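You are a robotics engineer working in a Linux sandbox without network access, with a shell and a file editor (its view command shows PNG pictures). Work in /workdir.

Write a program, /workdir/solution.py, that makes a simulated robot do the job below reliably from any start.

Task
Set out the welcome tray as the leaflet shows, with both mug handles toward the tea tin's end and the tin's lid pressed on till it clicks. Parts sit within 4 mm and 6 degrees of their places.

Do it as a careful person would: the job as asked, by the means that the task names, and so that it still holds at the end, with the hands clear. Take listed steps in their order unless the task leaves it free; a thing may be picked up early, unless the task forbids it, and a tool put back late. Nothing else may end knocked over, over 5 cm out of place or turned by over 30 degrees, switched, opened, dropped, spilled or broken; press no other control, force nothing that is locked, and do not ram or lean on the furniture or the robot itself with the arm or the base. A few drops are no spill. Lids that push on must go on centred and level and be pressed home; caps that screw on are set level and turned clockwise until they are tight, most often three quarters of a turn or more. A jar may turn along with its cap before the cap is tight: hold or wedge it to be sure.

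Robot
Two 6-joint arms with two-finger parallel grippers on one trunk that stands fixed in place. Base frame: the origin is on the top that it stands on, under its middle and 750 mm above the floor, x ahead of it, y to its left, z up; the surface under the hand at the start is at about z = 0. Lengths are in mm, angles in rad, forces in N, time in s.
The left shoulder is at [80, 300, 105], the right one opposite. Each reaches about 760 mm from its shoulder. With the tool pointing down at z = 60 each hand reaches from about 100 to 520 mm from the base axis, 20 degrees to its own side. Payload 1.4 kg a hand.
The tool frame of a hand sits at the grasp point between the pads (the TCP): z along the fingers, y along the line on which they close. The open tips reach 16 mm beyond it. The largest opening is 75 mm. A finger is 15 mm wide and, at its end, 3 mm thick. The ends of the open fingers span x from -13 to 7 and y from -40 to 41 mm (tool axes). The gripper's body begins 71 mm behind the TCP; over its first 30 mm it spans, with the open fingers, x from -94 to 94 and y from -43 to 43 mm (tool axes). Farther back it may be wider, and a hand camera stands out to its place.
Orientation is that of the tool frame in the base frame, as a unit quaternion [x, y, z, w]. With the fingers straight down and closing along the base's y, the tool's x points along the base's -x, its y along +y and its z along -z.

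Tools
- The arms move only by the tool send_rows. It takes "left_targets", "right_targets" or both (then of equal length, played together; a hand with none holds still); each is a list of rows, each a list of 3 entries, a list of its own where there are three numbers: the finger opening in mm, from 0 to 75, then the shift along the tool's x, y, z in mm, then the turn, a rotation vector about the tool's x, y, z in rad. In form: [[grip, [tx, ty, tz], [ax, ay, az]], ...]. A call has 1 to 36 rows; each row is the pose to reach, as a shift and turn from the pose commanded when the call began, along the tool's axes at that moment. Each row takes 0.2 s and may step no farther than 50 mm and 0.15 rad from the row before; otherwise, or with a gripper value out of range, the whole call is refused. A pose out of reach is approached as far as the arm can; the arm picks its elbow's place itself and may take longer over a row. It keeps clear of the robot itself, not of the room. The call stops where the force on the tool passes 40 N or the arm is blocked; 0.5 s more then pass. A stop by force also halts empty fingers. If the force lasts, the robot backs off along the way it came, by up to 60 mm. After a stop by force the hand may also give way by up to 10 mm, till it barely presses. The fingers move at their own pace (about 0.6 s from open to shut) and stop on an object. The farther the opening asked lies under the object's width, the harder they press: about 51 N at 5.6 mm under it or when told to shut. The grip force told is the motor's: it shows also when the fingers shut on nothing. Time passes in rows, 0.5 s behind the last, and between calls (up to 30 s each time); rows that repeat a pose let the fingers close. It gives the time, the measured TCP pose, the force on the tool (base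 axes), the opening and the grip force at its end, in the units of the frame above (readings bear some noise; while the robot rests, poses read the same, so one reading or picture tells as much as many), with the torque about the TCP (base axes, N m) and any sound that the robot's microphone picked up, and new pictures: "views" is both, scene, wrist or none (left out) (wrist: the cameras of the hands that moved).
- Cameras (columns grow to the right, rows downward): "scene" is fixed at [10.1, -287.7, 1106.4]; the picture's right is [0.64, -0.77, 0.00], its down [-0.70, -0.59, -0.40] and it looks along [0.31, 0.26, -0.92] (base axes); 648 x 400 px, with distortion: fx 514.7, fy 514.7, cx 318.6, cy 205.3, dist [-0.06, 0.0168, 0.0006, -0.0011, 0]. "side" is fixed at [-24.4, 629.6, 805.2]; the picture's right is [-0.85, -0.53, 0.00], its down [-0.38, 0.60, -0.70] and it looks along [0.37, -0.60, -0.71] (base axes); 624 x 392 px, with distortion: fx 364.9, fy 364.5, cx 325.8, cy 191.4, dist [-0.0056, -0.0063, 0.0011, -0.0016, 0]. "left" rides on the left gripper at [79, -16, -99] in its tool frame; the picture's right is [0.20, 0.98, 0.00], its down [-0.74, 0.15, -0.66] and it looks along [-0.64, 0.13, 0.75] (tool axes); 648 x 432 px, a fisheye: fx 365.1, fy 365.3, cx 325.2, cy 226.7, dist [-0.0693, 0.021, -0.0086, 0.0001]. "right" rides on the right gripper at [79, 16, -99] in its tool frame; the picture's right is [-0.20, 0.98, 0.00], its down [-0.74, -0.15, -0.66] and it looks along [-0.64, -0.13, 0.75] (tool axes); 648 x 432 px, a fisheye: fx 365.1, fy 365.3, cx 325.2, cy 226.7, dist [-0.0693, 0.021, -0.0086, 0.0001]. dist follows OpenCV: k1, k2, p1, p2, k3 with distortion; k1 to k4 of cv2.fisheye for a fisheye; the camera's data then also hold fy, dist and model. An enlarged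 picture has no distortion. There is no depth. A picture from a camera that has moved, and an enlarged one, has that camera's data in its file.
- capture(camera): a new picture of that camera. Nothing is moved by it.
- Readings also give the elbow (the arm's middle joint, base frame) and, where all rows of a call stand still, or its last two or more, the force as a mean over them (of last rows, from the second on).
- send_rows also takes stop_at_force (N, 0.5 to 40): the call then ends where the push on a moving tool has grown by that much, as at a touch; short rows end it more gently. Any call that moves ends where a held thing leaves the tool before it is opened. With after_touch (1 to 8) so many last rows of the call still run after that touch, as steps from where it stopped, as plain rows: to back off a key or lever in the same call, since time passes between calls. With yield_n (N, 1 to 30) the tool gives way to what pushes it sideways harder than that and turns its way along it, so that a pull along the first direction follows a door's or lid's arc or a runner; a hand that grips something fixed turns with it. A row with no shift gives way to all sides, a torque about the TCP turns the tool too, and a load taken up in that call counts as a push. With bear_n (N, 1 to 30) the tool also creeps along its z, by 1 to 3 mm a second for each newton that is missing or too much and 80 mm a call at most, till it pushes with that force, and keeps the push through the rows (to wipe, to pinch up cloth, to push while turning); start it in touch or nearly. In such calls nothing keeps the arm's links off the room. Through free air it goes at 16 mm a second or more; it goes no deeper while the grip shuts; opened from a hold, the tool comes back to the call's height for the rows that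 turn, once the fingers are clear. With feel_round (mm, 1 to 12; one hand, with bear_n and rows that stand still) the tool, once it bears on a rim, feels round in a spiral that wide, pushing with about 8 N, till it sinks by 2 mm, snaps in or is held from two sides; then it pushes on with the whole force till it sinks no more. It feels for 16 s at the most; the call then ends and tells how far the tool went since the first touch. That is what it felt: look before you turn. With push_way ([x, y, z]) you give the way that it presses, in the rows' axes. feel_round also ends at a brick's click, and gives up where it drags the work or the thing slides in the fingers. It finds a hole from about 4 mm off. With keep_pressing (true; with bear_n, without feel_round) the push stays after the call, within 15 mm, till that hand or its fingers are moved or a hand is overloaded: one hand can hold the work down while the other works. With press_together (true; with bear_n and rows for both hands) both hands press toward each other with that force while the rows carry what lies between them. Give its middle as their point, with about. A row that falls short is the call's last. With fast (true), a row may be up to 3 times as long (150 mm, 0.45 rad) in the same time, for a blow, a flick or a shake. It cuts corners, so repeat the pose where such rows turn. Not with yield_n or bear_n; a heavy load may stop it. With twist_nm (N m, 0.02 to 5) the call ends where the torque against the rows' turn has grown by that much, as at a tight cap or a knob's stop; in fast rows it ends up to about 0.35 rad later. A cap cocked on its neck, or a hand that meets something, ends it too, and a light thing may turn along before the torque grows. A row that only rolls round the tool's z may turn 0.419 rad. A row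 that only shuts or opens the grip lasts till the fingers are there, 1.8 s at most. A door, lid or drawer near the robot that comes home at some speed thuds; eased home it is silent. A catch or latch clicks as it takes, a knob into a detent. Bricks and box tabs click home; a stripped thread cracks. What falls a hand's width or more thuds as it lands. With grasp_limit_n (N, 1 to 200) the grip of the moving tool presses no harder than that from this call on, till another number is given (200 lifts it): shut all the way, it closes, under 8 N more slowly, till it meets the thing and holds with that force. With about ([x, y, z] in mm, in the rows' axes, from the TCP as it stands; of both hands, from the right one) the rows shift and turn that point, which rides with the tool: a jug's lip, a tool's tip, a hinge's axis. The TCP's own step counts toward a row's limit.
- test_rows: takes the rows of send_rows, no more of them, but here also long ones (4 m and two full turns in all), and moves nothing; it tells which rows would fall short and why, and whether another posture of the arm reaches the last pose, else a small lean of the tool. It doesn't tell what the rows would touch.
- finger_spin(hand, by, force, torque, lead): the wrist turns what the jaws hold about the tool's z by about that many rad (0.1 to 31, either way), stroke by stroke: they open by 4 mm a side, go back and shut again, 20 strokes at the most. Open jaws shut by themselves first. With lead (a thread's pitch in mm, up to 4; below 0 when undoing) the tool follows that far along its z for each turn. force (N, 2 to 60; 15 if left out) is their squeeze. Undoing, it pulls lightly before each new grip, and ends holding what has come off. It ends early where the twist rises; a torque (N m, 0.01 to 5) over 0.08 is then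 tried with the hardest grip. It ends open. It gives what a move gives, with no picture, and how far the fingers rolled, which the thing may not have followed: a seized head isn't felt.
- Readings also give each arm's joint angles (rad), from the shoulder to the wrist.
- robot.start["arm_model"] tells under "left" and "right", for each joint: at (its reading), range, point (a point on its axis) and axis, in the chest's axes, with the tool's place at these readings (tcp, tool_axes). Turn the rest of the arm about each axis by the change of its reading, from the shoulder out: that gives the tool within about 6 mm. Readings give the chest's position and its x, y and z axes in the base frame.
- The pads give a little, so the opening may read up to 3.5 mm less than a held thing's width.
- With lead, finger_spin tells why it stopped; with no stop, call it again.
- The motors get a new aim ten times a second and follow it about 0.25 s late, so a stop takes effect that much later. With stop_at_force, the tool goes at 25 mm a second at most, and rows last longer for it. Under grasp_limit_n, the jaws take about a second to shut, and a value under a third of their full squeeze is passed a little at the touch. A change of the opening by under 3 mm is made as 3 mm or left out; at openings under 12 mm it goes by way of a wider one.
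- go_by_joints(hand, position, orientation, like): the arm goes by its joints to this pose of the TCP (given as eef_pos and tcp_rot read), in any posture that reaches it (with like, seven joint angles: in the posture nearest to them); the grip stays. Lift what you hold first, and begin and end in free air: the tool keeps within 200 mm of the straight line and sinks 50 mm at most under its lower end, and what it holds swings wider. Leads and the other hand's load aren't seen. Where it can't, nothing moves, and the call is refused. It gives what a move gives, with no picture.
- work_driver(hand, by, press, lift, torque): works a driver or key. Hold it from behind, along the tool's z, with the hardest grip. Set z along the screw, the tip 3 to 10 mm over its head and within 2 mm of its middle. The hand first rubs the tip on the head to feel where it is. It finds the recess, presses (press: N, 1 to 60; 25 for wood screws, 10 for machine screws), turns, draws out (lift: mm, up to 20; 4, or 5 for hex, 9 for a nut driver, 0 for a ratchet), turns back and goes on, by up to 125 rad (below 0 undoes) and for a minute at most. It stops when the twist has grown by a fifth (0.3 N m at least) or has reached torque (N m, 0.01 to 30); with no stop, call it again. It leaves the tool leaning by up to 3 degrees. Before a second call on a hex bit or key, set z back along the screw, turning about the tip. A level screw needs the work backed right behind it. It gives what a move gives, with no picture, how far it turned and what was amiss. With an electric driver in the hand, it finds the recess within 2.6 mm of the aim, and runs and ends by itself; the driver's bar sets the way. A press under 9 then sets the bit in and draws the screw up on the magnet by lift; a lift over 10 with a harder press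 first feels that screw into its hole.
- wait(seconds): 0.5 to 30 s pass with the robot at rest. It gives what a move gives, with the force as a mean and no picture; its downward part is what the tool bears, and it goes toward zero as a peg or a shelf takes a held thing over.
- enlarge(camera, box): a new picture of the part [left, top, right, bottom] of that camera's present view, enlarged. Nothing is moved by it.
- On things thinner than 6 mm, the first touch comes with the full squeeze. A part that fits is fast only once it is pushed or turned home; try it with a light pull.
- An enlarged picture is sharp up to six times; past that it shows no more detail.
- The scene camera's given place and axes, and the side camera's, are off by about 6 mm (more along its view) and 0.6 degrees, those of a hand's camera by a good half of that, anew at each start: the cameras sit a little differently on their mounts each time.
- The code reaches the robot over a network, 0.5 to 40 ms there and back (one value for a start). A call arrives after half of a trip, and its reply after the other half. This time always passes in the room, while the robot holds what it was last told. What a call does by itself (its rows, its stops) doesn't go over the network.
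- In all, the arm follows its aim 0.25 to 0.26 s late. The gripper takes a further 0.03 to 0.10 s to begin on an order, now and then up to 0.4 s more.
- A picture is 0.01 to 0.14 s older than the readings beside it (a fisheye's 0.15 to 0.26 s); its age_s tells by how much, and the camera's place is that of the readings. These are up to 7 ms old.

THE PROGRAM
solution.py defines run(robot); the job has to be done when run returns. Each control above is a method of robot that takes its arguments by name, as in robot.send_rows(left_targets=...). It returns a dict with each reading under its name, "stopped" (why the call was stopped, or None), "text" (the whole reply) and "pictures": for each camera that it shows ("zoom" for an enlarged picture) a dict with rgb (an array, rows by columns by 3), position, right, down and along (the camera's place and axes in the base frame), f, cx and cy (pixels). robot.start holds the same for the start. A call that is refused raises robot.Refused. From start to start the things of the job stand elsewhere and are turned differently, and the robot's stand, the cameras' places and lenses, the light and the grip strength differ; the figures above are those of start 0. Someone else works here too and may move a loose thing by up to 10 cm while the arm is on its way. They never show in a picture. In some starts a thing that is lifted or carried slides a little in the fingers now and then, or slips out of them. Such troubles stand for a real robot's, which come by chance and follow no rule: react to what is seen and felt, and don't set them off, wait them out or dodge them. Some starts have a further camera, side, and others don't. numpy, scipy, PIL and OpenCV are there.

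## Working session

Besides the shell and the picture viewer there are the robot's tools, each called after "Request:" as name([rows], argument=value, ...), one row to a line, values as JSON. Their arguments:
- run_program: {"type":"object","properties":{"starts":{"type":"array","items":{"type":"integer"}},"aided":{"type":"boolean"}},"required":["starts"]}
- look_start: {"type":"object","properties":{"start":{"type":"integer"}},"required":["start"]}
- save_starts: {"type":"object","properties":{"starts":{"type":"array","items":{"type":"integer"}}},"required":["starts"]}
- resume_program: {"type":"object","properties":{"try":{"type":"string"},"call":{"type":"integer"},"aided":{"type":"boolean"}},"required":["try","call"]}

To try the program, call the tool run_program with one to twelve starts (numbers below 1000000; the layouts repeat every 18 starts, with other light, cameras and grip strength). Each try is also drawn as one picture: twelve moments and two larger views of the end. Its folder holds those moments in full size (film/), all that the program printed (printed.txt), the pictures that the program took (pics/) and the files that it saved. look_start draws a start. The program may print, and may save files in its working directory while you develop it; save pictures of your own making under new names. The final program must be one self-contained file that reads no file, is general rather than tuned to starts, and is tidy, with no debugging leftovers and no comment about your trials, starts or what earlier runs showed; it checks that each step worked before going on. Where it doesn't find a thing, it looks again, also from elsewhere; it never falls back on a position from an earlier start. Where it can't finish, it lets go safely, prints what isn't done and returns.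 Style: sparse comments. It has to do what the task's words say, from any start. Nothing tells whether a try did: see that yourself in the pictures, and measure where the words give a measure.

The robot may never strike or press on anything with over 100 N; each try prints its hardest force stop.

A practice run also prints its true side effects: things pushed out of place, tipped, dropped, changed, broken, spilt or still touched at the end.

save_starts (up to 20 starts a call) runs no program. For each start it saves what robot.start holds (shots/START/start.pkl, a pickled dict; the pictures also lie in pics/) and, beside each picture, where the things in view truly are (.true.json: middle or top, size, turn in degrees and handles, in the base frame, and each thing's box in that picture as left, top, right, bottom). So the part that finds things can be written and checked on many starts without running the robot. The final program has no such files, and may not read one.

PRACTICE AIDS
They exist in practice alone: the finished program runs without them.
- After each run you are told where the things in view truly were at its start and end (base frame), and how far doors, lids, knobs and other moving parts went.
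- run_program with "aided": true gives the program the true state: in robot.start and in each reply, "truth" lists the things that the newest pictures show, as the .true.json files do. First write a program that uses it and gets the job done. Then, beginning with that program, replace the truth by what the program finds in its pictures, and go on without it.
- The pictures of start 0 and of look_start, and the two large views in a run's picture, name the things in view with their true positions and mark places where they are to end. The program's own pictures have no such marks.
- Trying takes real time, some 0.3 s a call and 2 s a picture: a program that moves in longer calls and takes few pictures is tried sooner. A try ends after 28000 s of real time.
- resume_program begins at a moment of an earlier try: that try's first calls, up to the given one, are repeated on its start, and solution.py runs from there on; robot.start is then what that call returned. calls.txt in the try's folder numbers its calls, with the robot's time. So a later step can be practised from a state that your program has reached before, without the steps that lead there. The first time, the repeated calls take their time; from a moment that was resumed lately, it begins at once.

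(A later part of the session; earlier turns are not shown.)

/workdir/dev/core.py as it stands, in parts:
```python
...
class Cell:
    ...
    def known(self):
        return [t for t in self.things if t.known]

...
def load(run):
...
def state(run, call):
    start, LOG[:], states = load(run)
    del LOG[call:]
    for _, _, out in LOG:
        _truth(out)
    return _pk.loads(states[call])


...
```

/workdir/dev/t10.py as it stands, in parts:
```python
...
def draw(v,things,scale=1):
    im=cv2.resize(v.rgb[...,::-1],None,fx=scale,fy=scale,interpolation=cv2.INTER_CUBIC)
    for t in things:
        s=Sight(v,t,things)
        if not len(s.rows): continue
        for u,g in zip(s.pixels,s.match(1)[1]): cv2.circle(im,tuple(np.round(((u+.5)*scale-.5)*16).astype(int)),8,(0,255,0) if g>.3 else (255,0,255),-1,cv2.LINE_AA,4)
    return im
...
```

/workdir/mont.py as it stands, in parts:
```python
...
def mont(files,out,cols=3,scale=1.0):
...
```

```bash
cd /workdir && cat src/f_plan.py src/h_job.py
```

```text
# ---------------------------------------------------------------- grips and plans

class Grip:
    """A way to hold a round part: the tool's pose in the part's frame, before any turn about its axis."""

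    def __init__(self, kind, width, tip, depth, tilt, play=9, cost=0.0):
        t = tilt * DEG
        drop = max(x * np.sin(t) for x in (7.6, -3)) + (16 - depth) * np.cos(t)
        self.pose = shift(z=tip + drop) @ turn(Y, -t) @ DOWN @ shift(z=-depth)
        self.width, self.opening = width, min(width + 2 * play, 75)
        self.cost = cost + abs(tilt - 15) / 30 + (9 - play) / 3 + 2 * (tilt < -30)
        steps = np.arange(20, 120, 4.0)
        tips = apply(self.pose @ shift(z=-steps), grid((-3, 7.6), [0], [16]))
        self.back = steps[(SHAPES[kind].distance(tips).min(1) > 16).argmax()]


ACROSS = (-90, -72, 72, 90)
GRIPS = {
    'bottle': [Grip('bottle', 27, 146, 6, t, 12) for t in range(5, 70, 10)]
    + [Grip('bottle', 54, 74, depth, t, play, 2) for t in (50, 58, 66) for depth, play in ((5, 9), (9, 4))]
    + [Grip('bottle', 54, 66, 5, t, 9, 4) for t in (-50, *ACROSS)],
    'tin': [Grip('tin', 52, 36, 4, t) for t in range(-55, 70, 10)] + [Grip('tin', 52, 30, 5, t) for t in ACROSS],
    'tin lid': [Grip('tin lid', 55, 2.5, 10, t) for t in range(-25, 50, 10)],
    'mug': [Grip('mug', 68, 55, 4, t) for t in range(-55, 70, 10)] + [Grip('mug', 68, 40, 8, t) for t in ACROSS],
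    'infuser': [Grip('infuser', 54, 60, 11, t) for t in range(-45, 70, 10)]
    + [Grip('infuser', 54, 16, 7, t) for t in (-105, -90, 90, 105)],
    'infuser lid': [Grip('infuser lid', 17, 15.5, 8, t, 12) for t in range(-25, 60, 10)],
}
WEIGHTS = {'bottle': 3.0, 'tin': 0.8, 'tin lid': 0.1, 'mug': 2.0, 'infuser': 0.5, 'infuser lid': 0.2}     # N
SPINS = turn(Z, np.arange(24) * 15 * DEG)
FALLEN = 40 * DEG
NOBODY = np.zeros((0, 3)), np.zeros(0)


class Place:
    """Where a part is to stand: a pose in the frame of its host, and how deep it goes in there."""

    def __init__(self, host, seat, depth):
        self.host, self.seat, self.depth = host, seat, depth

    def pose(self):
        return self.seat if self.host is None else self.host.pose() @ self.seat

    def miss(self, thing):
        """How far a thing is off sideways, upward, in lean and about its axis."""
        T = inverse(self.pose()) @ thing.pose()
        return norm(apply(T, thing.shape.middle * [0, 0, 1])[:2]), T[2, 3], lean(T), 0 if thing.shape.symmetric else abs(heading(T))

    def has(self, thing):
        side, up, tilt, twist = self.miss(thing)
        return thing.known and side < 5 and abs(up) < 4.5 and tilt < 5 * DEG and twist < 3 * DEG


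def hosts(thing):
    return [] if not isinstance(thing, Thing) else [thing] + hosts(thing.parent)


class Planner(Cell):
    def costs(self, arm, thing, pose, tools, lift, opening, back, skip=()):
        """What speaks against holding the thing at this pose with each of these tool poses."""
        stages = np.stack([tools, tools @ shift(z=-back), shift(z=lift) @ tools])
        Q = arm.solve(stages)
        room = leeway(Q).min(0)
        cost, fine = np.full(len(tools), np.inf), np.nonzero(room > 0.06)[0]
        if len(fine):
            gaps = self.gaps(arm, arm.bulk(Q[:, fine].reshape(-1, 6), opening), (thing,), NOBODY)
            gaps[:, 0] += self.floor
            gaps = gaps.reshape(3, len(fine), -1).min(0)
            if thing.shape.tube is not None:
                hand = apply(inverse(pose), arm.bulk(Q[0, fine], opening)[0][:, -2 * len(FINGER_SKIN):])
                gaps = np.c_[gaps, norm(hand[:, :, None] - HANDLE, axis=-1).min((1, 2)) - 9]
            tight = np.maximum(14 - gaps, 0) ** 2 / 25 + np.maximum(3 - gaps, 0) * 3
            cost[fine] = np.where(gaps.min(1) > -3, tight.sum(1), np.inf) \
                + np.maximum(0.25 - room[fine], 0) ** 2 * 60 + np.abs(Q[0, fine, 4:]) @ [0.8, 0.4]
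        return cost

    def table(self, arm, thing, pose, depth):
        """The costs of all grips and spins."""
        grips, spins, fallen = GRIPS[thing.kind], SPINS, lean(pose) > FALLEN
        if thing.shape.symmetric and fallen:
            spins = turn(Z, np.arctan2(pose[2, 1], pose[2, 0]) + grid((0, 180), range(-35, 36, 5)).sum(1) * DEG)
        tools = np.array([pose @ spins @ g.pose for g in grips])
        cost = np.array([self.costs(arm, thing, pose, T, depth + 18, g.opening, g.back) for g, T in zip(grips, tools)])
        if fallen:
            cost[[g.pose[2, 3] > 140 for g in grips]] = np.inf
            cost += 12 * np.abs(tools[..., 2, 1])
        return cost, tools

    def best(self, thing, first, second):
        """The cheapest way to carry a thing between two tables of costs: cost, arm, grip and the first tool pose."""
        plans = []
        for arm in self.arms:
            (a, pick), (b, _) = first[arm], second[arm]
            for k, grip in enumerate(GRIPS[thing.kind]):
                i, j = (a[k].argmin(), b[k].argmin()) if thing.shape.symmetric else [(a[k] + b[k]).argmin()] * 2
                plans.append((a[k, i] + b[k, j] + grip.cost, arm, grip, pick[k, i]))
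        return min(plans, key=lambda plan: plan[0])

    def free_spots(self, thing, near, radius):
        """Level spots with room round them, the nearest first."""
        spots = grid(np.arange(160, 461, 20), np.arange(-440, 441, 20), [0])
        good = MAST.distance(spots + [0, 0, 50]) > radius + 40
        for other in self.known():
            local = apply(inverse(other.pose()), spots + [0, 0, 12])
            inside = (other.shape.size[:2] / 2 - np.abs(local[:, :2])).min(1)
            if other.kind == 'board':
                good &= np.abs(inside) > radius + 8
                spots[inside > 0, 2] = TOPS['board']
            elif not other.rides_on(thing):
                good &= other.shape.distance(local) > radius + (15 if other.kind == 'tray' else 38)
        spots = spots[good]
        chosen = []
        for spot in spots[np.argsort(norm(spots[:, :2] - near[:2], axis=1))]:
            if all(norm(spot - c) > 45 for c in chosen):
                chosen.append(spot)
        return chosen

    def stops(self, thing, near):
        """Places to put a thing by: upright or, if it has fallen, also lying another way."""
        shape, T = thing.shape, thing.pose()
        spots = self.free_spots(thing, near, shape.size[0] / 2)
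        seats = [shift(*s) for s in spots[:10]] if shape.symmetric else [shift(*s) @ R for s in spots[:3] for R in SPINS[::2]]
        if lean(T) > FALLEN and len(shape.rests) > 1:
            flat = shape.rests[1] @ turn(Z, np.arctan2(T[2, 1], -T[2, 0]))
            flat = shift(*-apply(flat, shape.middle)[:2]) @ flat
            seats += [shift(*s) @ R @ flat for s in self.free_spots(thing, near, shape.size[2] / 2)[:3] for R in SPINS[2::4]]
        return [Place(None, seat, 0) for seat in seats]

    def plan(self, thing, place):
        """Arm, grip, tool pose and the place of the next carry; where no one grip does it, a place on the way."""
        def tables(pose, depth):
            return {arm: self.table(arm, thing, pose, depth) for arm in self.arms}

        seated = place.miss(thing)[0] < 12
        first, last = tables(thing.pose(), place.depth if seated else 8), tables(place.pose(), place.depth)
        plans = [(*self.best(thing, first, last), place)]
        if plans[0][0] > 10 + sum(min(cost.min() for cost, _ in table.values()) for table in (first, last)):
            stops = self.stops(thing, (thing.middle() + place.pose()[:3, 3]) / 2)
            if not thing.shape.symmetric:
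                stops += [Place(place.host, place.seat @ R, place.depth) for R in SPINS[2::2]]
            for stop in stops:
                middle = tables(stop.pose(), max(stop.depth, 8))
                cost, *rest = self.best(thing, first, middle)
                plans.append((cost + self.best(thing, middle, last)[0] + 6, *rest, stop))
        cost, *plan = min(plans, key=lambda plan: plan[0])
        note('plan', thing.kind, round(cost, 1), plan[0].name, 'direct' if plan[-1] is place else plan[-1].pose()[:3, 3], plan[0].solve(plan[2]) / DEG, GRIPS[thing.kind].index(plan[1]))
        if not np.isfinite(cost):
            raise Trouble(f'no grip reaches the {thing.kind} and its place')
        return plan


# ---------------------------------------------------------------- the job

class Job(Handler):
    def __init__(self, robot):
        super().__init__(robot)
        self.tray, self.leaflet = self.new('tray'), self.new('leaflet')
        self.boards = [self.new('board'), self.new('board')]
        counts = {'bottle': 2, 'tin': 1, 'tin lid': 1, 'infuser lid': 2, 'mug': 2, 'infuser': 2}
        self.parts = {kind: [self.new(kind) for _ in range(n)] for kind, n in counts.items()}
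        self.done = {}

    def rise(self, arm):
        """Straight up, leaning back as far as the height takes."""
        start, path = links(arm.side, arm.target)[6], []
        azimuth = turn(Z, arm.target[0])
        for up in np.linspace(0, max(240 - start[2, 3], 1), 9)[1:]:
            tips = azimuth @ turn(Y, -np.linspace(up / 250, 1, 30)) @ inverse(azimuth)
            q = joints(arm.side, shift(*start[:3, 3] + [0, 0, up]) @ tips @ frame(start[:3, :3], [0, 0, 0]))
            if (leeway(q) > 0.05).any():
                path.append(q[(leeway(q) > 0.05).argmax()])
        stops = [arm.target] + path
        self.drive(arm, np.vstack([between(a, b, arm.side, 25, 0.1) for a, b in zip(stops, stops[1:])]))

    def scan(self, arm, base, area, count):
        """Pictures of the tray or a board from several sides; these big things calibrate the arm."""
        views = []
        for _ in range(count):
            corner = base.shape.size[:2] / 2 + 25
            targets = apply(base.pose(), patch(*-corner, *corner)) if base.known else patch(*area)
            self.go_and_see(arm, targets, (270, 430), (45, 85), [v.pose()[:3, 3] for v in views])
            views += self.look(arm)
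            self.track(arm.jaws, views[-1:])
            if not base.known:
                self.find([base], views[-1:], area)
            for thing in sorted([self.tray, *self.boards], key=lambda t: t is not base):
                if thing.known:
                    self.track(thing, views[-1:])
        return views

    def survey(self):
        for move in (self.rise, self.park):
            for arm in self.arms:
                self.attempt(move, arm)
        middle, sides = (180, -260, 470, 260), [(200, 170, 490, 520), (200, -520, 490, -170)]
        views = self.overlook((150, -320, 720, 320))
        self.find([self.tray], views, middle)
        for arm, board, area in zip(self.arms, self.boards, sides):
            views += self.scan(arm, self.tray, middle, 3)
            views += self.overlook(np.add(area, (-60, -70, 60, 70)))
            self.find([board], views[-4:], area)
            views += self.scan(arm, board, area, 3)
            self.attempt(self.park, arm)
        for turn_ in range(3):
            if not self.leaflet.known:
                self.find([self.leaflet], views, (450, -260, 700, 260))
            for kind, parts in self.parts.items():
                missing = [t for t in parts if not t.known]
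                if missing:
                    self.find(missing, views, TABLE, None if turn_ or kind == 'bottle' else [UPRIGHT])
            if all(t.known for t in self.things) or turn_ == 2:
                break
            for arm, board, area in zip(self.arms, self.boards, sides):
                views += self.scan(arm, board, area, 2) + self.scan(arm, self.tray, middle, 1)
                self.attempt(self.park, arm)
        if not self.tray.known:
            raise Trouble('the tray is not to be found')
        for t in self.things: check('survey', t)  #D
        self.floor = LOW_FLOOR

    def steps(self):
        """The leaflet's steps: which kind of part goes to which places."""
        def rings(kind):
            places = [Place(self.tray, shift(x, y, TOPS['tray']), 11) for x, y in RINGS[kind]]
            source = np.mean([t.middle() for t in self.parts[kind]], 0)
            return kind, sorted(places, key=lambda p: -norm(p.pose()[:3, 3] - source))

        def onto(kind, host, height, depth):
            return kind, [Place(t, shift(z=height), depth) for t in self.done if t.kind == host]

        yield rings('bottle')
        yield rings('tin')
        yield onto('tin lid', 'tin', 60.5, 9.5)
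        yield rings('mug')
        yield onto('infuser', 'mug', 30, 55)
        yield onto('infuser lid', 'infuser', 62.7, 7)

    def choose(self, kind, place):
        """Of the loose parts of a kind, the nearest upright one."""
        loose = [t for t in self.parts[kind] if t not in self.done]
        return min(loose, key=lambda t: norm(t.middle() - place.pose()[:3, 3]) + 200 * lean(t.pose()))

    def sits(self, thing, place):
        return self.clicks > 0 if thing.kind == 'tin lid' else place.has(thing)

    def carry(self, thing, place):
        if not thing.known:
            self.locate(thing, [place.pose()])
        if not self.sits(thing, place):
            arm, stop = self.pick(thing, place)
            self.deliver(arm, stop)
            if thing.kind == 'tin lid' and not self.clicks and place.has(thing):
                self.press(arm, thing)

    def fill(self, thing, place):
        for _ in range(7):
            self.attempt(self.carry, thing, place)
            if any(arm.held for arm in self.arms):
                break
            if self.sits(thing, place):
                spin = turn(Z, heading(inverse(place.pose()) @ thing.pose()))
                middle = (thing if place.has(thing) else place).pose()[:2, 3]
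                thing.put(frame((place.pose() @ spin)[:3, :3], [*middle, place.pose()[2, 3]]),
                          np.array([0.7, 0.7, 0.5, 0.003, 0.003, 0.02]), place.host)
                self.done[thing] = place
                return
        self.done.pop(thing, None)
        raise Trouble(f'the {thing.kind} does not get to its place')

    def review(self):
        """Looks over the finished tray from both sides; returns the parts that are not as they should be."""
        views = []
        for arm in self.arms:
            self.attempt(self.park, self.other(arm))
            self.go_and_see(arm, np.array([t.middle() for t in self.done]), (250, 400), (35, 70))
            views += self.look(arm)
            self.standing(self.tray, views[-1:])
        amiss = []
        for thing, place in self.done.items():
            if thing.kind != 'tin lid':
                thing.known = self.follow(thing, views, thing.pose(), doubt(1, 1), (0.7, 4), 0.3) is not False
                check('review', thing, None, place)
                if not place.has(thing):
                    amiss.append(thing)
        return amiss

    def work(self):
        self.survey()
        for kind, places in self.steps():
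            for place in places:
                self.fill(self.choose(kind, place), place)
        for _ in range(3):
            amiss = self.review()
            if not amiss:
                return
            for thing in amiss:
                self.fill(thing, self.done[thing])

    def finish(self):
        """Frees and parks the hands and tells what is not done."""
        for arm in self.arms:
            if arm.held is not None:
                self.attempt(self.lay_down, arm)
            self.attempt(self.park, arm)
        undone = [t.kind for parts in self.parts.values() for t in parts if t not in self.done]
        print('Not in place: ' + ', '.join(undone) if undone else 'The tray is set out.')


def run(robot):
    job = Job(robot)
    job.attempt(job.work)
    job.finish()
```

```bash
cd /workdir && cat src/g_hand.py src/z_debug.py; cat nn.sh dev/sub.py
```

```text
# ---------------------------------------------------------------- finding, picking and placing

NUDGE = np.array([1, 1, 0.1, 0.002, 0.002, 0.02])
SLIDE = np.array([1, 0.2, 1, 0.004, 0.02, 0.01])


def patch(x0, y0, x1, y1, z=20):
    return grid(np.linspace(x0, x1, 5), np.linspace(y0, y1, 5), [z])


def around(spot, reach):
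    return np.r_[np.maximum(spot[:2] - reach, TABLE[:2]), np.minimum(spot[:2] + reach, TABLE[2:])]


def hoop(pose, radius, *heights):
    return np.vstack([apply(pose @ SPINS[::3], np.array([radius, 0.0, z])) for z in heights])


def apart(shape, A, B):
    """How far a shape has moved between two poses; a turn that doesn't show doesn't count."""
    marks = np.array([(0, 0, 0), (0, 0, shape.size[2]), (shape.reach * (not shape.symmetric), 0, 0)])
    return norm(apply(A, marks) - apply(B, marks), axis=1).max()


class Handler(Planner):
    def park(self, arm):
        self.travel(arm, joints(arm.side, shift(250, 330 * arm.side, 260) @ turn(Y, -0.6) @ DOWN))

    def reach(self, arm, goal):
        """Travels to a pose, after parking the other arm if that is in the way."""
        q, fresh = arm.solve(goal), set(self.fresh)
        if self.gaps(arm, self.bulk(arm, np.linspace(arm.target, q, 8)[1:]))[:, 2].min() < MARGIN - 5:
            self.park(self.other(arm))
            self.fresh = fresh
        self.travel(arm, q)

    # -- keeping track

    def follow(self, thing, views, about, sigmas, scales, least=0.36):
        """Tracks a thing that may have moved, allowing for ever more until it fits.

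        True if it was seen, False if it is not there, None if it is out of sight.
        """
        before, best = self.kalman.P.copy(), None
        for scale in scales:
            thing.shake(about, sigmas * scale)
            fit = Fit(thing, views, self.known())
            if best is None or fit.quality > best[0].quality + 0.04:
                best = fit, self.kalman.P
            self.kalman.P = before.copy()
            if fit.quality > 0.6 or fit.support < 12:
                break
        fit, loosened = best
        note('follow', thing.kind, round(fit.quality, 2), round(fit.support), len(views))
        if fit.quality > least:
            self.kalman.P = loosened
            fit.commit()
            return True
        return False if fit.support > 40 and fit.quality < least - 0.08 else None

    def standing(self, thing, views):
        if thing.parent is not None:
            return self.follow(thing, views, thing.pose(), NUDGE, (0.2, 1.5))
        twist = [1, 1, 1, 1, 1, 50 / thing.shape.reach]
        return self.follow(thing, views, shift(*thing.pose()[:3, 3]), NUDGE * twist, (0.3, 5))

    def in_hand(self, arm, views):
        if not arm.holds():
            raise Trouble(f'the {arm.held.kind} is not in the {arm.name} hand')
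        return self.follow(arm.held, views, arm.pose(), SLIDE, (0.7, 4, 12))

    def inspect(self, spot, views):
        """Checks that the loose parts round a spot are where they were."""
        views = views + self.overlook(around(spot, 190))
        for thing in self.loose():
            if thing.known and norm((thing.middle() - spot)[:2]) < 260:
                seen = self.standing(thing, views)
                thing.known = seen is not False
                if seen:
                    self.fresh.add(thing)
                if not seen: check('UNSEEN' if seen is None else 'GONE', thing)  #D

    def locate(self, thing, hints=()):
        """Looks for a thing that is not where it was, from ever more sides, farther round and in more poses."""
        spot, views, eyes = thing.middle(), [], []
        thing.put(thing.pose(), doubt(0, 0))
        last, thing.known = thing.anchor, False
        for turn_, reach in enumerate((130, 130, 200, 300, 1000)):
            area = around(spot, reach)
            for arm in self.arms:
                part = np.clip(area, -np.inf, [520, 60, 520, 60]) if arm.side < 0 else np.clip(area, [0, -60, 0, -60], 520)
                if arm.held is None and part[3] - part[1] > 60:
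                    far = min(2 * reach, 380)
                    self.go_and_see(arm, patch(*part), (far, far + 130), (45, 85), eyes)
                    views += self.look(arm)
                    eyes.append(views[-1].pose()[:3, 3])
            views += self.overlook(area)
            rests = [*thing.shape.rests] + [thing.shape.tipped(t) for t in (25, 50, 70, 110, 180) if turn_ and thing.shape.round]
            if len(eyes) > 1 and self.find([thing], views[-7:], area, rests, [last, *hints]):
                check('located', thing)
                return
            thing.anchor = last
        raise Trouble(f'the {thing.kind} is not to be found')

    # -- picking

    def approach(self, thing, place):
        """Brings an open hand before the thing; returns the arm, the tool's pose on the thing and the next stop."""
        for _ in range(4):
            for other in self.loose():
                if not other.known and norm(other.middle() - thing.middle()) < 260:
                    self.locate(other, [place.pose()] * (other is thing))
            arm, grip, tool, stop = self.plan(thing, place)
            planned, missing = thing.pose(), len(self.known())
            arm.hold, arm.grip = grip, min(arm.grip, grip.opening)
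            self.reach(arm, tool @ shift(z=-grip.back))
            self.set_grip(arm, grip.opening)
            thing.put(planned, doubt(1.5, 1)) if thing.parent is not None else thing.loosen(doubt(1.5, 1))
            self.inspect(thing.middle(), self.look(arm))
            thing.known = thing in self.fresh
            self.rest(thing)
            if len(self.known()) == missing and apart(thing.shape, thing.pose(), planned) < 12:
                return arm, inverse(planned) @ tool, stop
        raise Trouble(f'the {thing.kind} does not stay in sight')

    def pick(self, thing, place):
        """Takes a thing up so that it can be set down at place or on the way; returns the arm and where."""
        arm, hold, stop = self.approach(thing, place)
        grip, arm.exit = arm.hold, arm.pose()
        within = min((grip.opening - grip.width) / 5, 1.5)
        for back in (grip.back - 10, 0):
            goal = thing.pose() @ hold @ shift(z=-back)
            self.glide(arm, goal, 5)
            self.settle(arm, goal, within)
            if not self.standing(thing, self.look(arm)):
                raise Trouble(f'the {thing.kind} is not between the fingers')
            check('approach', thing, arm)
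            self.settle(arm, thing.pose() @ hold @ shift(z=-back), within)
        lift = 18 + (place.depth if place.miss(thing)[0] < 12 else 8)
        self.set_grip(arm, 0)
        note('width', thing.kind, arm.width)
        if not arm.holds():
            raise Trouble(f'the {arm.name} hand missed the {thing.kind}')
        local = inverse(arm.pose()) @ thing.pose()
        off = apply(local, np.array([0, 0, hold[2, 3]]))[1]
        thing.put(arm.pose() @ shift(y=-off) @ local, doubt(0.5, 0.5), arm)
        arm.held, arm.weight, arm.exit = thing, WEIGHTS[thing.kind], shift(z=lift) @ arm.pose()
        self.drive(arm, arm.target[None], -GRAVITY * arm.weight)
        self.withdraw(arm)
        return arm, stop

    def withdraw(self, arm):
        if arm.exit is not None:
            goal, arm.exit = arm.exit, None
            self.glide(arm, goal, 5, force=-GRAVITY * arm.weight)

    # -- placing

    def post(self, arm, place, tool):
        """Sends the other arm to where it sees the place from the side."""
        postures = arm.solve(np.array([tool, shift(z=place.depth + 30) @ tool, tool @ shift(z=-arm.hold.back)]))
        points, radii = self.bulk(arm, np.vstack([postures, np.linspace(arm.target, postures[1], 5)]))
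        targets = hoop(place.pose(), arm.held.shape.size[0] / 2 + 3, place.depth - 4, place.depth + 14)
        eye = (tool @ inverse(arm.pose()) @ arm.camera.pose())[:3, 3]
        return self.go_and_see(self.other(arm), targets, (170, 380), (22, 55), [eye, 2 * targets.mean(0) - eye],
                               (points.reshape(-1, 3), np.tile(radii, len(points))), (postures[0], arm.width))

    def watch(self, arm, place, views):
        """Follows the held thing and its place; true if both were seen."""
        seen = self.in_hand(arm, views)
        found = [self.standing(host, views) for host in hosts(place.host)[::-1]]
        if found and found[0] is False:
            self.withdraw(arm)
            self.locate(hosts(place.host)[-1])
            raise Trouble('the tray has moved')
        return seen and (not found or found[-1])

    def spin_at(self, arm, place):
        """The best turn about its axis for the held thing at a place, or None if the hand doesn't fit there."""
        spins = SPINS if arm.held.shape.symmetric else SPINS[:1]
        tools = place.pose() @ spins @ inverse(arm.held.pose()) @ arm.pose()
        cost = self.costs(arm, arm.held, place.pose(), tools, place.depth + 18, arm.hold.opening, arm.hold.back)
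        return spins[cost.argmin()] if np.isfinite(cost.min()) else None

    def set_down(self, arm, place):
        thing, spin = arm.held, self.spin_at(arm, place)
        if spin is None:
            raise Trouble(f'the {thing.kind} cannot be set down as it is held')

        def above(height):
            return shift(z=height) @ place.pose() @ spin @ inverse(thing.pose()) @ arm.pose()

        eyes = self.arms if place.host is not None and self.post(arm, place, above(0)) else [arm]
        views = self.look(*eyes)
        self.watch(arm, place, views)
        self.inspect(thing.middle(), views)
        check('lifted', thing, arm)
        self.reach(arm, above(place.depth + 20))
        for height, within in ((20, 2.5), (5, 1)):
            for _ in range(4):
                self.settle(arm, above(place.depth + height), within)
                seen = self.watch(arm, place, self.look(*eyes))
                check('hover', thing, arm, place)
                if seen and apart(thing.shape, thing.pose(), shift(z=place.depth + height) @ place.pose()) < height / 2:
                    break
            else:
                raise Trouble(f'the {thing.kind} is not seen over its place')
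            arm.exit = above(place.depth + 20)
            self.glide(arm, above(place.depth + 5), 5)
        self.settle(arm, above(place.depth + 5), 0.7)
        if place.depth > 20:
            self.glide(arm, above(place.depth - 12), 2.5)
            self.in_hand(arm, self.look(*eyes))
            if place.miss(thing)[0] > 6 or place.miss(thing)[1] > place.depth - 5:
                raise Trouble(f'the {thing.kind} catches on the rim')
        self.glide(arm, above(1), 2.5)
        self.glide(arm, above(0), force=3 * GRAVITY)
        self.in_hand(arm, self.look(*eyes))
        check('down', thing, arm, place)
        if place.miss(thing)[1] > 4.5:
            raise Trouble(f'the {thing.kind} does not go into its place')
        self.let_go(arm, place.host)
        thing.known = bool(self.follow(thing, self.look(*eyes), thing.pose(), doubt(1, 1), (1, 4), 0.27))
        check('released', thing, arm, place)

    def let_go(self, arm, host=None):
        thing = arm.held
        arm.way *= 0
        self.drive(arm, arm.q[None], np.zeros(3))
        thing.put(thing.pose(), doubt(0.5, 0.5), host)
        arm.held, arm.weight, arm.exit = None, 0.0, arm.pose() @ shift(z=-arm.hold.back)
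        self.set_grip(arm, arm.hold.opening)
        self.withdraw(arm)

    def deliver(self, arm, place):
        """Sets the held thing down at its place or, failing that twice, at a free spot."""
        def places():
            yield from (place, place)
            stops = self.stops(arm.held, arm.held.middle())
            yield from itertools.islice((stop for stop in stops if self.spin_at(arm, stop) is not None), 3)

        for stop in places():
            self.attempt(self.set_down, arm, stop)
            if arm.held is None:
                return
        raise Trouble(f'the {arm.held.kind} cannot be set down')

    def press(self, arm, lid):
        """Presses the middle of a lid with the shut fingers, ever harder until it clicks."""
        arm.exit = arm.pose()
        tips = grid((-3, 7.6), [0], [16])
        arm.spot = tips[apply(arm.exit, tips)[:, 2].argmin()]
        tin = lid.parent.pose()
        top = apply(tin, np.array([0, 0, lid.shape.size[2] + (inverse(tin) @ lid.pose())[2, 3]]))
        goal = shift(*top - apply(arm.exit, arm.spot)) @ arm.exit
        self.set_grip(arm, 0)
        self.glide(arm, shift(z=5) @ goal, 5)
        self.settle(arm, shift(z=5) @ goal, 1)
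        self.glide(arm, goal, 2.5)
        for force in range(6, 47, 5):
            self.drive(arm, np.tile(arm.target, (3, 1)), force * GRAVITY)
            if self.clicks:
                break
        note('press', force, arm.pose()[:3, 3] - goal[:3, 3])
        self.drive(arm, np.tile(arm.target, (4, 1)), np.zeros(3))
        self.withdraw(arm)
        if not self.clicks:
            raise Trouble(f'the {lid.kind} does not click')

    # -- setbacks

    def attempt(self, step, *arguments):
        """Runs a step; after a setback it frees the hands and returns False."""
        try:
            step(*arguments)
            return True
        except Trouble as trouble:
            print(trouble)
            note('TROUBLE', trouble)
        for arm in self.arms:
            try:
                self.recover(arm)
            except Trouble as trouble:
                print(trouble)
        return False

    def recover(self, arm):
        """Notes what has been lost and takes the hand out of whatever it was in."""
        thing = arm.held
        if thing is not None and not arm.holds():
            thing.put(shift(*thing.middle()[:2], TOPS['tray']), doubt(0, 0))
            thing.known, arm.held, arm.weight = False, None, 0.0
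            self.drive(arm, arm.target[None], np.zeros(3))
        elif thing is None and arm.exit is not None and arm.width > 5:
            self.set_grip(arm, arm.hold.opening)
        self.withdraw(arm)

    def lay_down(self, arm):
        """Lowers the held thing till it meets whatever is under it, and lets go."""
        for _ in range(100):
            skin = apply(arm.held.pose(), arm.held.shape.skin)
            under = [t.shape.distance(apply(inverse(t.pose()), skin)).min() for t in self.known() if not t.rides_on(arm)]
            gap = min(skin[:, 2].min(), *under, 20)
            if gap < 2:
                break
            self.glide(arm, shift(z=-gap) @ arm.frames(arm.target)[6], 4)
        self.let_go(arm)


import pickle as _pk, time as _tm, traceback as _tb
np.set_printoptions(precision=1, suppress=True, linewidth=200)
_run = run
LOG = []
NOTES = []
_NAME = {'tray': 'welcome tray', 'leaflet': 'tray leaflet', 'bottle': 'mineral water bottle', 'tin': 'tea tin', 'tin lid': 'tin lid',
         'mug': 'infuser mug', 'infuser': 'tea infuser', 'infuser lid': 'infuser lid', 'board': 'board'}
TRUTH = []


def note(*a):
    NOTES.append(f'{len(LOG)} ' + ' '.join(map(str, a)))


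def _err(t):
    c = apply(t.pose(), np.array([15, 0, 42.5])) if t.kind == 'mug' else t.middle()
    L = [x for x in TRUTH if x['name'].endswith(_NAME[t.kind]) and 'centre' in x]
    if not L:
        return 'at', c
    x = min(L, key=lambda x: norm(c - x['centre']))
    return 'true', x['centre'], x['tilt'], 'err', c - x['centre'], round((heading(t.pose()) / DEG - x['yaw'] + 180) % 360 - 180 if t.kind in ('mug', 'tray') else lean(t.pose()) / DEG - x['tilt'], 1)


def check(what, t, arm=None, place=None):
    out = [what, t.kind, *_err(t)] if t.known else [what, t.kind, 'MISSING']
    if place is not None:
        T = inverse(place.pose()) @ t.pose()
        out += ['| miss', t.pose()[:3, 3] - place.pose()[:3, 3], round(lean(T) / DEG, 1), round(place.miss(t)[3] / DEG, 1)]
        if place.host is not None:
            out += ['| host', *_err(place.host)[-2:]]
    if arm is not None:
        out += ['| lead', arm.lead * 1000]
    note(*out)


STATES = {}
_view_init, _look, _overlook = View.__init__, Cell.look, Cell.overlook


def _vi(s, picture, camera, postures):
    _view_init(s, picture, camera, postures)
    s.index = len(LOG) - 1


def _vset(s, d):
    _view_init(s, list(LOG[d['index']][2]['pictures'].values())[0], None, None)
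    s.__dict__.update(d)


def shape_named(k):
    return OPEN_JAWS if k == 'jaws' else SHAPES[k]


def grip_named(k, i):
    return GRIPS[k][i]


def _snap(f):
    def g(s, *a):
        views = f(s, *a)
        s.all_views = getattr(s, 'all_views', []) + views if s.floor > 100 else []
        r, s.robot = s.robot, None
        if RECORD:
            _pk.dump((len(LOG), _pk.dumps((s, views))), RECORD)
        s.robot = r
        return views
    return g


RECORD = False
View.__init__, View.__setstate__, Cell.look, Cell.overlook = _vi, _vset, _snap(_look), _snap(_overlook)
View.__getstate__ = lambda s: {k: v for k, v in s.__dict__.items() if k in ('camera', 'postures', 'frozen', 'index')}
Shape.__reduce__ = lambda s: (shape_named, (next((k for k, v in SHAPES.items() if v is s), 'jaws'),))
Grip.__reduce__ = lambda s: (grip_named, next((k, v.index(s)) for k, v in GRIPS.items() if s in v))


def _register():
    import sys, types
    if __name__ != 'core':
        m = types.ModuleType('core')
        m.__dict__.update(globals())
        sys.modules['core'] = m
        for v in list(globals().values()):
            if getattr(v, '__module__', None) == __name__ and isinstance(v, (type, types.FunctionType)):
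                v.__module__ = 'core'


def load(run):
    f, log, states = open(f'/workdir/runs/{run}/log.pkl', 'rb'), [], {}
    start = _pk.load(f)
    if isinstance(start, tuple):
        return start
    while True:
        try:
            x = _pk.load(f)
        except Exception:
            return start, log, states
        log.append(x) if len(x) == 3 else states.update([x])


def state(run, call):
    start, LOG[:], states = load(run)
    del LOG[call:]
    for _, _, out in LOG:
        _truth(out)
    return _pk.loads(states[call])


def _truth(out):
    for t in out.get('truth') or []:
        if 'centre' in t:
            TRUTH[:] = [x for x in TRUTH if not (x['name'] == t['name'] and 'centre' in x and norm(np.subtract(x['centre'], t['centre'])) < 30)] + [t]


class _Rec:
    def __init__(s, r):
        s._r, s.start, s.Refused = r, r.start, r.Refused
        TRUTH[:] = r.start.get('truth', [])

    def __getattr__(s, name):
        def call(**k):
            out = getattr(s._r, name)(**k)
            LOG.append(None)
            _pk.dump((name, k, out), RECORD)
            _truth(out)
            if out.get('stopped') or out.get('heard'):
                note('STOP/SOUND', out['stopped'], out.get('heard'))
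            return out
        return call


def run(robot):
    global RECORD
    RECORD = open('log.pkl', 'wb')
    _pk.dump(robot.start, RECORD)
    _register()
    t0 = _tm.process_time()
    try:
        _run(_Rec(robot))
    except Exception:
        print(_tb.format_exc()[-700:])
    print('cpu', round(_tm.process_time() - t0), 'calls', len(LOG), 'MB', __import__('resource').getrusage(0).ru_maxrss // 1024)
    open('notes.txt', 'w').write('\n'.join(NOTES) + '\n')
    RECORD.close()
#!/bin/sh
# nn.sh RUN FROM TO
awk -v a=$2 -v b=$3 '$1>=a && $1<=b' /workdir/runs/$1/notes.txt | grep -v " settle [012] " | sed 's/| lead.*//' | cut -c1-160
def sub(path, a, b):
    path='/workdir/src/'+path
    s=open(path).read()
    assert s.count(a)==1, (path,a,s.count(a))
    open(path,'w').write(s.replace(a,b))
```

```bash
cd /workdir && cat dev/press.py; python3 dev/press.py 015_start2 015_start3 2>&1 | cut -c1-200 | head -70
```

```text
import sys;sys.path.insert(0,'dev')
from core import *
np.set_printoptions(precision=1,suppress=True,linewidth=200)
for run in sys.argv[1:]:
    start,L,ST=load(run)
    notes=open(f'runs/{run}/notes.txt').read().split('\n')
    a=[int(n.split()[0]) for n in notes if 'released tin lid' in n][-1];b=[int(n.split()[0]) for n in notes if ' press ' in n][-1]
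    print(run);C=None
    for i in range(a,b+2):
        n,k,o=L[i];s='left' if 'left_targets' in k else 'right';side=1 if s=='left' else -1
        if n=='send_rows':
            T=frame(Rotation.from_quat(o[s+'_tcp_rot']).as_matrix(),o[s+'_eef_pos']);r=k[s+'_targets'][-1]
            C=T if C is None else C@screw(np.r_[r[1],r[2]])
            d=unscrew(inverse(T)@C)
            if o[s+'_contact_force'][2]>8 or i>=b: print(i,s,'tilt',round(180-lean(T)/DEG),'lead mm',round(norm(d[:3])),'rad',norm(d[3:]).round(2),'q',((joints(side,C)-joints(side,T))*1000).round(),'F',o[s+'_contact_force'],o.get('heard'))
015_start2
257 left tilt 44 lead mm 64 rad 0.23 q [  4.  33.  58. 142.  -1.   2.] F [0.6, -0.3, 9.9] None
258 left tilt 44 lead mm 90 rad 0.34 q [ -0.  49.  77. 215.  -7.   1.] F [0.2, 0.1, 10.2] None
259 left tilt 43 lead mm 119 rad 0.45 q [  3.  63. 103. 286.  -3.   4.] F [1.0, -1.1, 11.2] None
260 left tilt 43 lead mm 146 rad 0.57 q [  3.  80. 128. 358.  -3.   4.] F [0.8, -1.1, 10.9] None
261 left tilt 43 lead mm 173 rad 0.68 q [  3.  96. 152. 430.  -3.   5.] F [0.7, -0.2, 11.9] None
262 left tilt 43 lead mm 198 rad 0.79 q [  4. 112. 177. 503.  -3.   5.] F [0.5, -0.2, 11.0] None
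263 left tilt 43 lead mm 223 rad 0.9 q [  4. 128. 202. 575.  -3.   6.] F [0.9, -0.6, 12.0] None
264 left tilt 43 lead mm 246 rad 1.02 q [  4. 144. 226. 647.  -3.   6.] F [1.5, 0.3, 11.6] None
265 left tilt 87 lead mm 178 rad 0.73 q [ -0. 229.  27. 478.   1.   4.] F [0.1, 0.3, -1.4] None
266 left tilt 89 lead mm 158 rad 0.76 q [  3. 261. -47. 544.   6. -12.] F [0.7, 0.9, 0.8] None
015_start3
217 right tilt 15 lead mm 23 rad 0.09 q [-1. 25. 41. 20. -3. -3.] F [-0.9, -0.4, 9.8] None
218 right tilt 15 lead mm 32 rad 0.13 q [-2. 39. 56. 31. -3. -2.] F [1.6, 1.0, 15.6] None
219 right tilt 15 lead mm 41 rad 0.16 q [-0. 51. 73. 39. -1. -3.] F [-0.4, 0.4, 19.1] None
220 right tilt 14 lead mm 47 rad 0.19 q [-2. 59. 77. 55. -3. -3.] F [2.2, 1.8, 21.1] snap
221 right tilt 15 lead mm 1 rad 0.0 q [-2. -2.  3.  1. -4. -3.] F [-0.3, -0.5, 1.2] None
222 right tilt 16 lead mm 2 rad 0.01 q [-3. -4. -3.  6.  2.  3.] F [-0.3, -0.1, -1.4] None
```

```bash
cd /workdir && cat runs/015_start14/printed.txt | head -30; ./nn.sh 015_start14 200 400 | head -120
```

```text
ck(thing, place)
                ~~~~~~~~~^^^^^^^^^^^^^^
  File "solution.py", line 1483, in pick
    arm, hold, stop = self.approach(thing, place)
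                      ~~~~~~~~~~~~~^^^^^^^^^^^^^^
  File "solution.py", line 1467, in approach
    self.locate(other, [place.pose()] * (other is thing))
    ~~~~~~~~~~~^^^^^^^^^^^^^^^^^^^^^^^^^^^^^^^^^^^^^^^^^^
  File "solution.py", line 1453, in locate
    rests = thing.shape.rests + [thing.shape.tipped(t) for t in (25, 50, 70, 110, 180) if turn_ and thing.shape.round]
            ~~~~~~~~~~~~~~~~~~^~~~~~~~~~~~~~~~~~~~~~~~~~~~~~~~~~~~~~~~~~~~~~~~~~~~~~~~~~~~~~~~~~~~~~~~~~~~~~~~~~~~~~~~
TypeError: can only concatenate tuple (not "list") to tuple

cpu 385 calls 301 MB 444
202 follow tin 0.53 212 2
202 follow tray 0.66 1548 2
202 hover tin true [314.0, -190.0, 77.0] 0 err [ 0.1 -3.9  0.5] 1.0 | miss [-0.5 -2.6 31.8] 0.5 0.0 | host [-1.3 -3.4  2.3] 0.9 
207 follow tin 0.51 211 2
207 follow tray 0.65 1471 2
207 hover tin true [314.0, -188.0, 61.0] 0 err [ 0.2 -3.2  0.6] 0.4 | miss [-0.2  0.1 15.9] 0.2 0.0 | host [-1.2 -3.3  2.3] 0.9 
213 follow tin 0.49 184 2
213 down tin true [314.0, -187.0, 45.0] 0 err [ 0.8 -4.   0.5] 0.8 | miss [ 0.1  0.3 -0.2] 0.3 0.0 | host [-1.2 -3.3  2.3] 0.9 
219 follow tin 0.58 245 2
219 released tin true [315.0, -187.0, 45.0] 0 err [-0.2 -3.5  0.9] 0.9 | miss [0.1 1.  0.2] 0.4 0.0 | host [-1.2 -3.3  2.3] 0.9 
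219 plan tin lid 4.5 right direct [-24.2  -9.  134.6  39.4  -2.   -5. ] 4
224 follow tin lid 0.63 125 2
224 follow infuser lid 0.6 90 2
227 follow tin lid 0.63 103 1
227 approach tin lid true [276.0, -395.0, 16.0] 0 err [ 4.  -3.5  0.1] 0.1 
230 follow tin lid 0.55 102 1
230 approach tin lid true [276.0, -395.0, 16.0] 0 err [ 4.  -3.3  0.2] 0.1 
231 width tin lid 53.7
237 follow tin lid 0.53 98 2
237 follow tray 0.6 574 2
237 follow tin 0.54 105 2
238 follow infuser lid 0.57 136 3
238 lifted tin lid true [277.0, -396.0, 41.0] 0 err [ 2.6 -2.6  1.7] 0.7 
242 follow tin lid 0.51 124 2
242 follow tray 0.65 1284 2
242 follow tin 0.56 221 2
242 hover tin lid true [313.0, -186.0, 107.0] 0 err [-0.5 -2.9  1.3] 0.7 | miss [-1.4  1.2 29. ] 0.1 0.0 | host [-1.5 -3.   1.2] 0.7 
247 follow tin lid 0.52 122 2
247 follow tray 0.64 1250 2
247 follow tin 0.56 165 2
247 hover tin lid true [314.0, -187.0, 92.0] 0 err [-0.3 -2.4  1. ] 0.8 | miss [-0.2  0.6 13.7] 0.1 0.0 | host [-1.5 -2.9  1.3] 0.7 
255 follow tin lid 0.31 120 2
255 down tin lid true [315.0, -187.0, 79.0] 0 err [-0.8 -3.8  0.5] 0.7 | miss [ 0.4 -0.9  0.1] 0.1 0.0 | host [-1.5 -2.9  1.3] 0.7 
261 follow tin lid 0.43 168 2
261 released tin lid true [315.0, -187.0, 79.0] 0 err [ 0.  -4.   1.1] 1.5 | miss [ 1.1 -0.9  0.8] 1.0 0.0 | host [-1.5 -2.9  1.3] 0.7 
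268 STOP/SOUND None snap
268 press 21 [-0.6 -0.4 -3.9]
297 found mug 0.58 False [ 2. 58. 53.]
297 located mug true [258.0, 241.0, 51.0] 0 err [-4.1 -3.6 -0.7] 0.1
```

```bash
cd /workdir && ./nn.sh 015_start14 0 110 | grep -v follow | head -60; ./nn.sh 015_start2 0 90 | grep -v follow | head -50; cat dev/t13.py; cat dev/t10.py
```

```text
5 found tray 0.83 False [83. 40. 37. 32. 34.]
14 found board 0.66 False [66. 66. 48. 48. 66. 66. 37. 37.]
33 found board 0.46 False [46. 46.]
43 found leaflet 0.8 False [80. 38.]
43 found bottle 0.6 False [51. 60. 51. 55.]
43 found bottle 0.51 False [51. 60. 51. 55.]
43 found tin 0.56 False [56. 43. 27. 30.]
43 found tin lid 0.65 False [65. 65.]
43 found infuser lid 0.64 False [64. 64. 64.]
83 survey tray true [342.0, -59.0, 11.0] 0 err [-0.5 -3.   2.2] 0.9
83 survey leaflet true [631.0, -31.0, 133.0] 0 err [-23.3   0.6   2.1] 59.7
83 survey board true [353.0, 290.0, 4.0] 0 err [-5.8 -2.6  0.6] 0.1
83 survey board true [363.0, -396.0, 4.0] 0 err [ 3.6 -1.8  0.9] 0.1
83 survey bottle true [483.0, -464.0, 90.0] 0 err [ 5.6 -1.6 -0.8] 0.2
83 survey bottle true [450.0, -326.0, 90.0] 0 err [ 4.1 -2.1 -1.1] 0.3
83 survey tin true [370.0, -283.0, 41.0] 18 err [ 2.3 -2.2  0.5] -1.2
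83 survey tin lid true [276.0, -395.0, 16.0] 0 err [ 4.1 -3.1  1.6] 0.0
83 survey infuser lid true [382.0, -445.0, 24.0] 0 err [ 4.3 -2.   0.3] 0.1
83 survey infuser lid MISSING
83 survey mug MISSING
83 survey mug MISSING
83 survey infuser MISSING
83 survey infuser MISSING
83 plan bottle -0.4 right direct [-4.5 13.1 80.9 60.6 -1.2 -0.1] 2
88 UNSEEN tin lid true [276.0, -395.0, 16.0] 0 err [ 4.1 -3.1  1.6] 0.0
91 approach bottle true [450.0, -326.0, 90.0] 0 err [ 3.5 -1.9 -0.5] 0.2 
94 approach bottle true [450.0, -326.0, 90.0] 0 err [ 3.4 -1.9 -0.4] 0.3 
95 width bottle 26.5
102 UNSEEN infuser lid true [382.0, -445.0, 24.0] 0 err [ 4.1 -2.   0.2] 0.1
102 lifted bottle true [452.0, -326.0, 117.0] 1 err [ 1.8 -1.8 -0.5] -0.4 
107 hover bottle true [394.0, 3.0, 120.0] 1 err [-0.6 -1.6  2. ] -0.4 | miss [ 3.1  0.4 31.4] 0.4 0.0 | host [ 2.9 -6.   1.5] 0.4 
5 found tray 0.81 False [81. 33. 38. 48. 33.]
15 found board 0.77 False [77. 77. 41. 49. 49.]
35 found board 0.7 False [69. 70. 54. 53. 55. 26. 26.]
44 found leaflet 0.71 False [71.]
44 found bottle 0.6 False [60. 59. 51. 57.]
44 found bottle 0.59 False [60. 59. 51. 57.]
44 found tin 0.55 False [55. 23. 22.]
44 found tin lid 0.77 False [77. 71. 76. 64. 75. 42.]
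44 found infuser lid 0.66 False [66. 37. 36.]
44 found mug 0.52 False [46. 52. 46.]
44 found mug 0.46 False [46. 52. 46.]
44 found infuser 0.48 False [48. 37. 48.]
84 found infuser lid 0.45 False [40. 45.]
84 found infuser 0.4 False [40.]
84 survey tray true [294.0, 36.0, 11.0] 0 err [ 5.1 -5.9  2.2] 0.0
84 survey leaflet true [567.0, 53.0, 133.0] 0 err [-17.5  -6.3   1.8] 59.7
84 survey board true [302.0, 393.0, 4.0] 0 err [ 4.5 -6.4  0.7] 0.1
84 survey board true [317.0, -302.0, 4.0] 0 err [ 6.  -5.7  0.9] 0.1
84 survey bottle true [400.0, -364.0, 90.0] 0 err [ 6.4 -6.9 -0.1] 0.1
84 survey bottle true [410.0, -266.0, 90.0] 0 err [ 6.2 -5.7  0.5] 0.2
84 survey tin true [312.0, -258.0, 43.0] 0 err [ 5.8 -6.3  0.9] 0.1
84 survey tin lid true [225.0, -292.0, 16.0] 0 err [ 6.4 -6.1  0.5] 0.2
84 survey infuser lid true [255.0, -377.0, 24.0] 0 err [ 6.  -5.3 -0.2] 0.1
84 survey infuser lid true [405.0, 399.0, 24.0] 0 err [ 5.2  2.  -7.9] 1.9
84 survey mug true [208.0, 444.0, 51.0] 0 err [-0.8 -2.5 -0.4] 0.2
84 survey mug true [214.0, 333.0, 51.0] 0 err [ 1.9 -2.3 -2.2] 0.4
84 survey infuser true [327.0, 344.0, 43.0] 0 err [ 4.3 -5.1 -1. ] 0.2
84 survey infuser true [321.0, 444.0, 43.0] 0 err [ 5.   2.3 -2.3] 0.2
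84 plan bottle -0.5 right direct [ 6.1  6.1 88.7 62.6  3.2  4.5] 2
from t10 import *
j,V=state(sys.argv[1],int(sys.argv[2]));V=j.all_views
print([v.rgb.shape for v in V])
j,_=state(sys.argv[1],int(sys.argv[3]))
mont([cv2.resize(draw(v,[t for t in j.known()]),(648,432)) for v in j.all_views[8:17]],'v/a.png',3,1)
import core,pickle,json,time,sys
from core import *
sys.path.insert(0,'.');from mont import mont
np.set_printoptions(precision=1,suppress=True,linewidth=200)
class R: pass
def draw(v,things,scale=1):
    im=cv2.resize(v.rgb[...,::-1],None,fx=scale,fy=scale,interpolation=cv2.INTER_CUBIC)
    for t in things:
        s=Sight(v,t,things)
        if not len(s.rows): continue
        for u,g in zip(s.pixels,s.match(1)[1]): cv2.circle(im,tuple(np.round(((u+.5)*scale-.5)*16).astype(int)),8,(0,255,0) if g>.3 else (255,0,255),-1,cv2.LINE_AA,4)
    return im
if __name__=='__main__':
  ims=[]
  for s in range(0,36):
    r=R();r.start=pickle.load(open(f'shots/{s}/start.pkl','rb'));j=Job(r);t0=time.time()
    v=j.view(r.start['pictures']['scene'],j.scene)
    T={t['name']:t for t in json.load(open(f'shots/{s}/pics/000_scene.true.json'))['things']}
    a=j.find([j.tray],[v],(180,-260,470,260));t1=time.time();b=j.find([j.leaflet],[v],(450,-260,700,260));t2=time.time()
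    L=T.get('tray leaflet')
    q=[round(Fit(x,[v],j.known()).quality,2) for x in (j.tray,j.leaflet)]
    jq=[round(Fit(a_.jaws,[j.view(r.start['pictures'][a_.name],a_.camera)],[]).quality,2) for a_ in j.arms]
    print(s,a,j.tray.middle()-T['welcome tray']['centre'],round(heading(j.tray.pose())/DEG-T['welcome tray']['yaw'],1),b,L and j.leaflet.middle()-L['centre'],round(lean(j.leaflet.pose())/DEG),q,jq,round(t1-t0,1),round(t2-t1,1))
    ims.append(draw(v,j.known()))
  mont(ims[:9],'v/a.png',3,1)
```

```bash
cd /workdir && cat > dev/t16.py <<'E'
from t10 import *
# overlay of the survey views with the state at a later call
run=sys.argv[1]
start,L,ST=load(run)
calls=sorted(ST)
last=max(c for c in calls if c<=int(sys.argv[2]))
j,_=state(run,last)
V=j.all_views
print(last,[(v.index,v.camera.kind) for v in V])
a,b=int(sys.argv[3]),int(sys.argv[4])
mont([cv2.resize(draw(v,[t for t in j.known()]),(648,432)) for v in V[a:b]],'v/a.png',3,1)
E
python3 dev/t16.py 015_start14 44 0 9
```

```text
42 [(4, 'scene'), (7, 'left'), (10, 'left'), (12, 'left'), (13, 'scene'), (16, 'left'), (19, 'left'), (22, 'left'), (26, 'right'), (28, 'right'), (31, 'right'), (32, 'scene'), (35, 'right'), (38, 'right'), (41, 'right')]
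```

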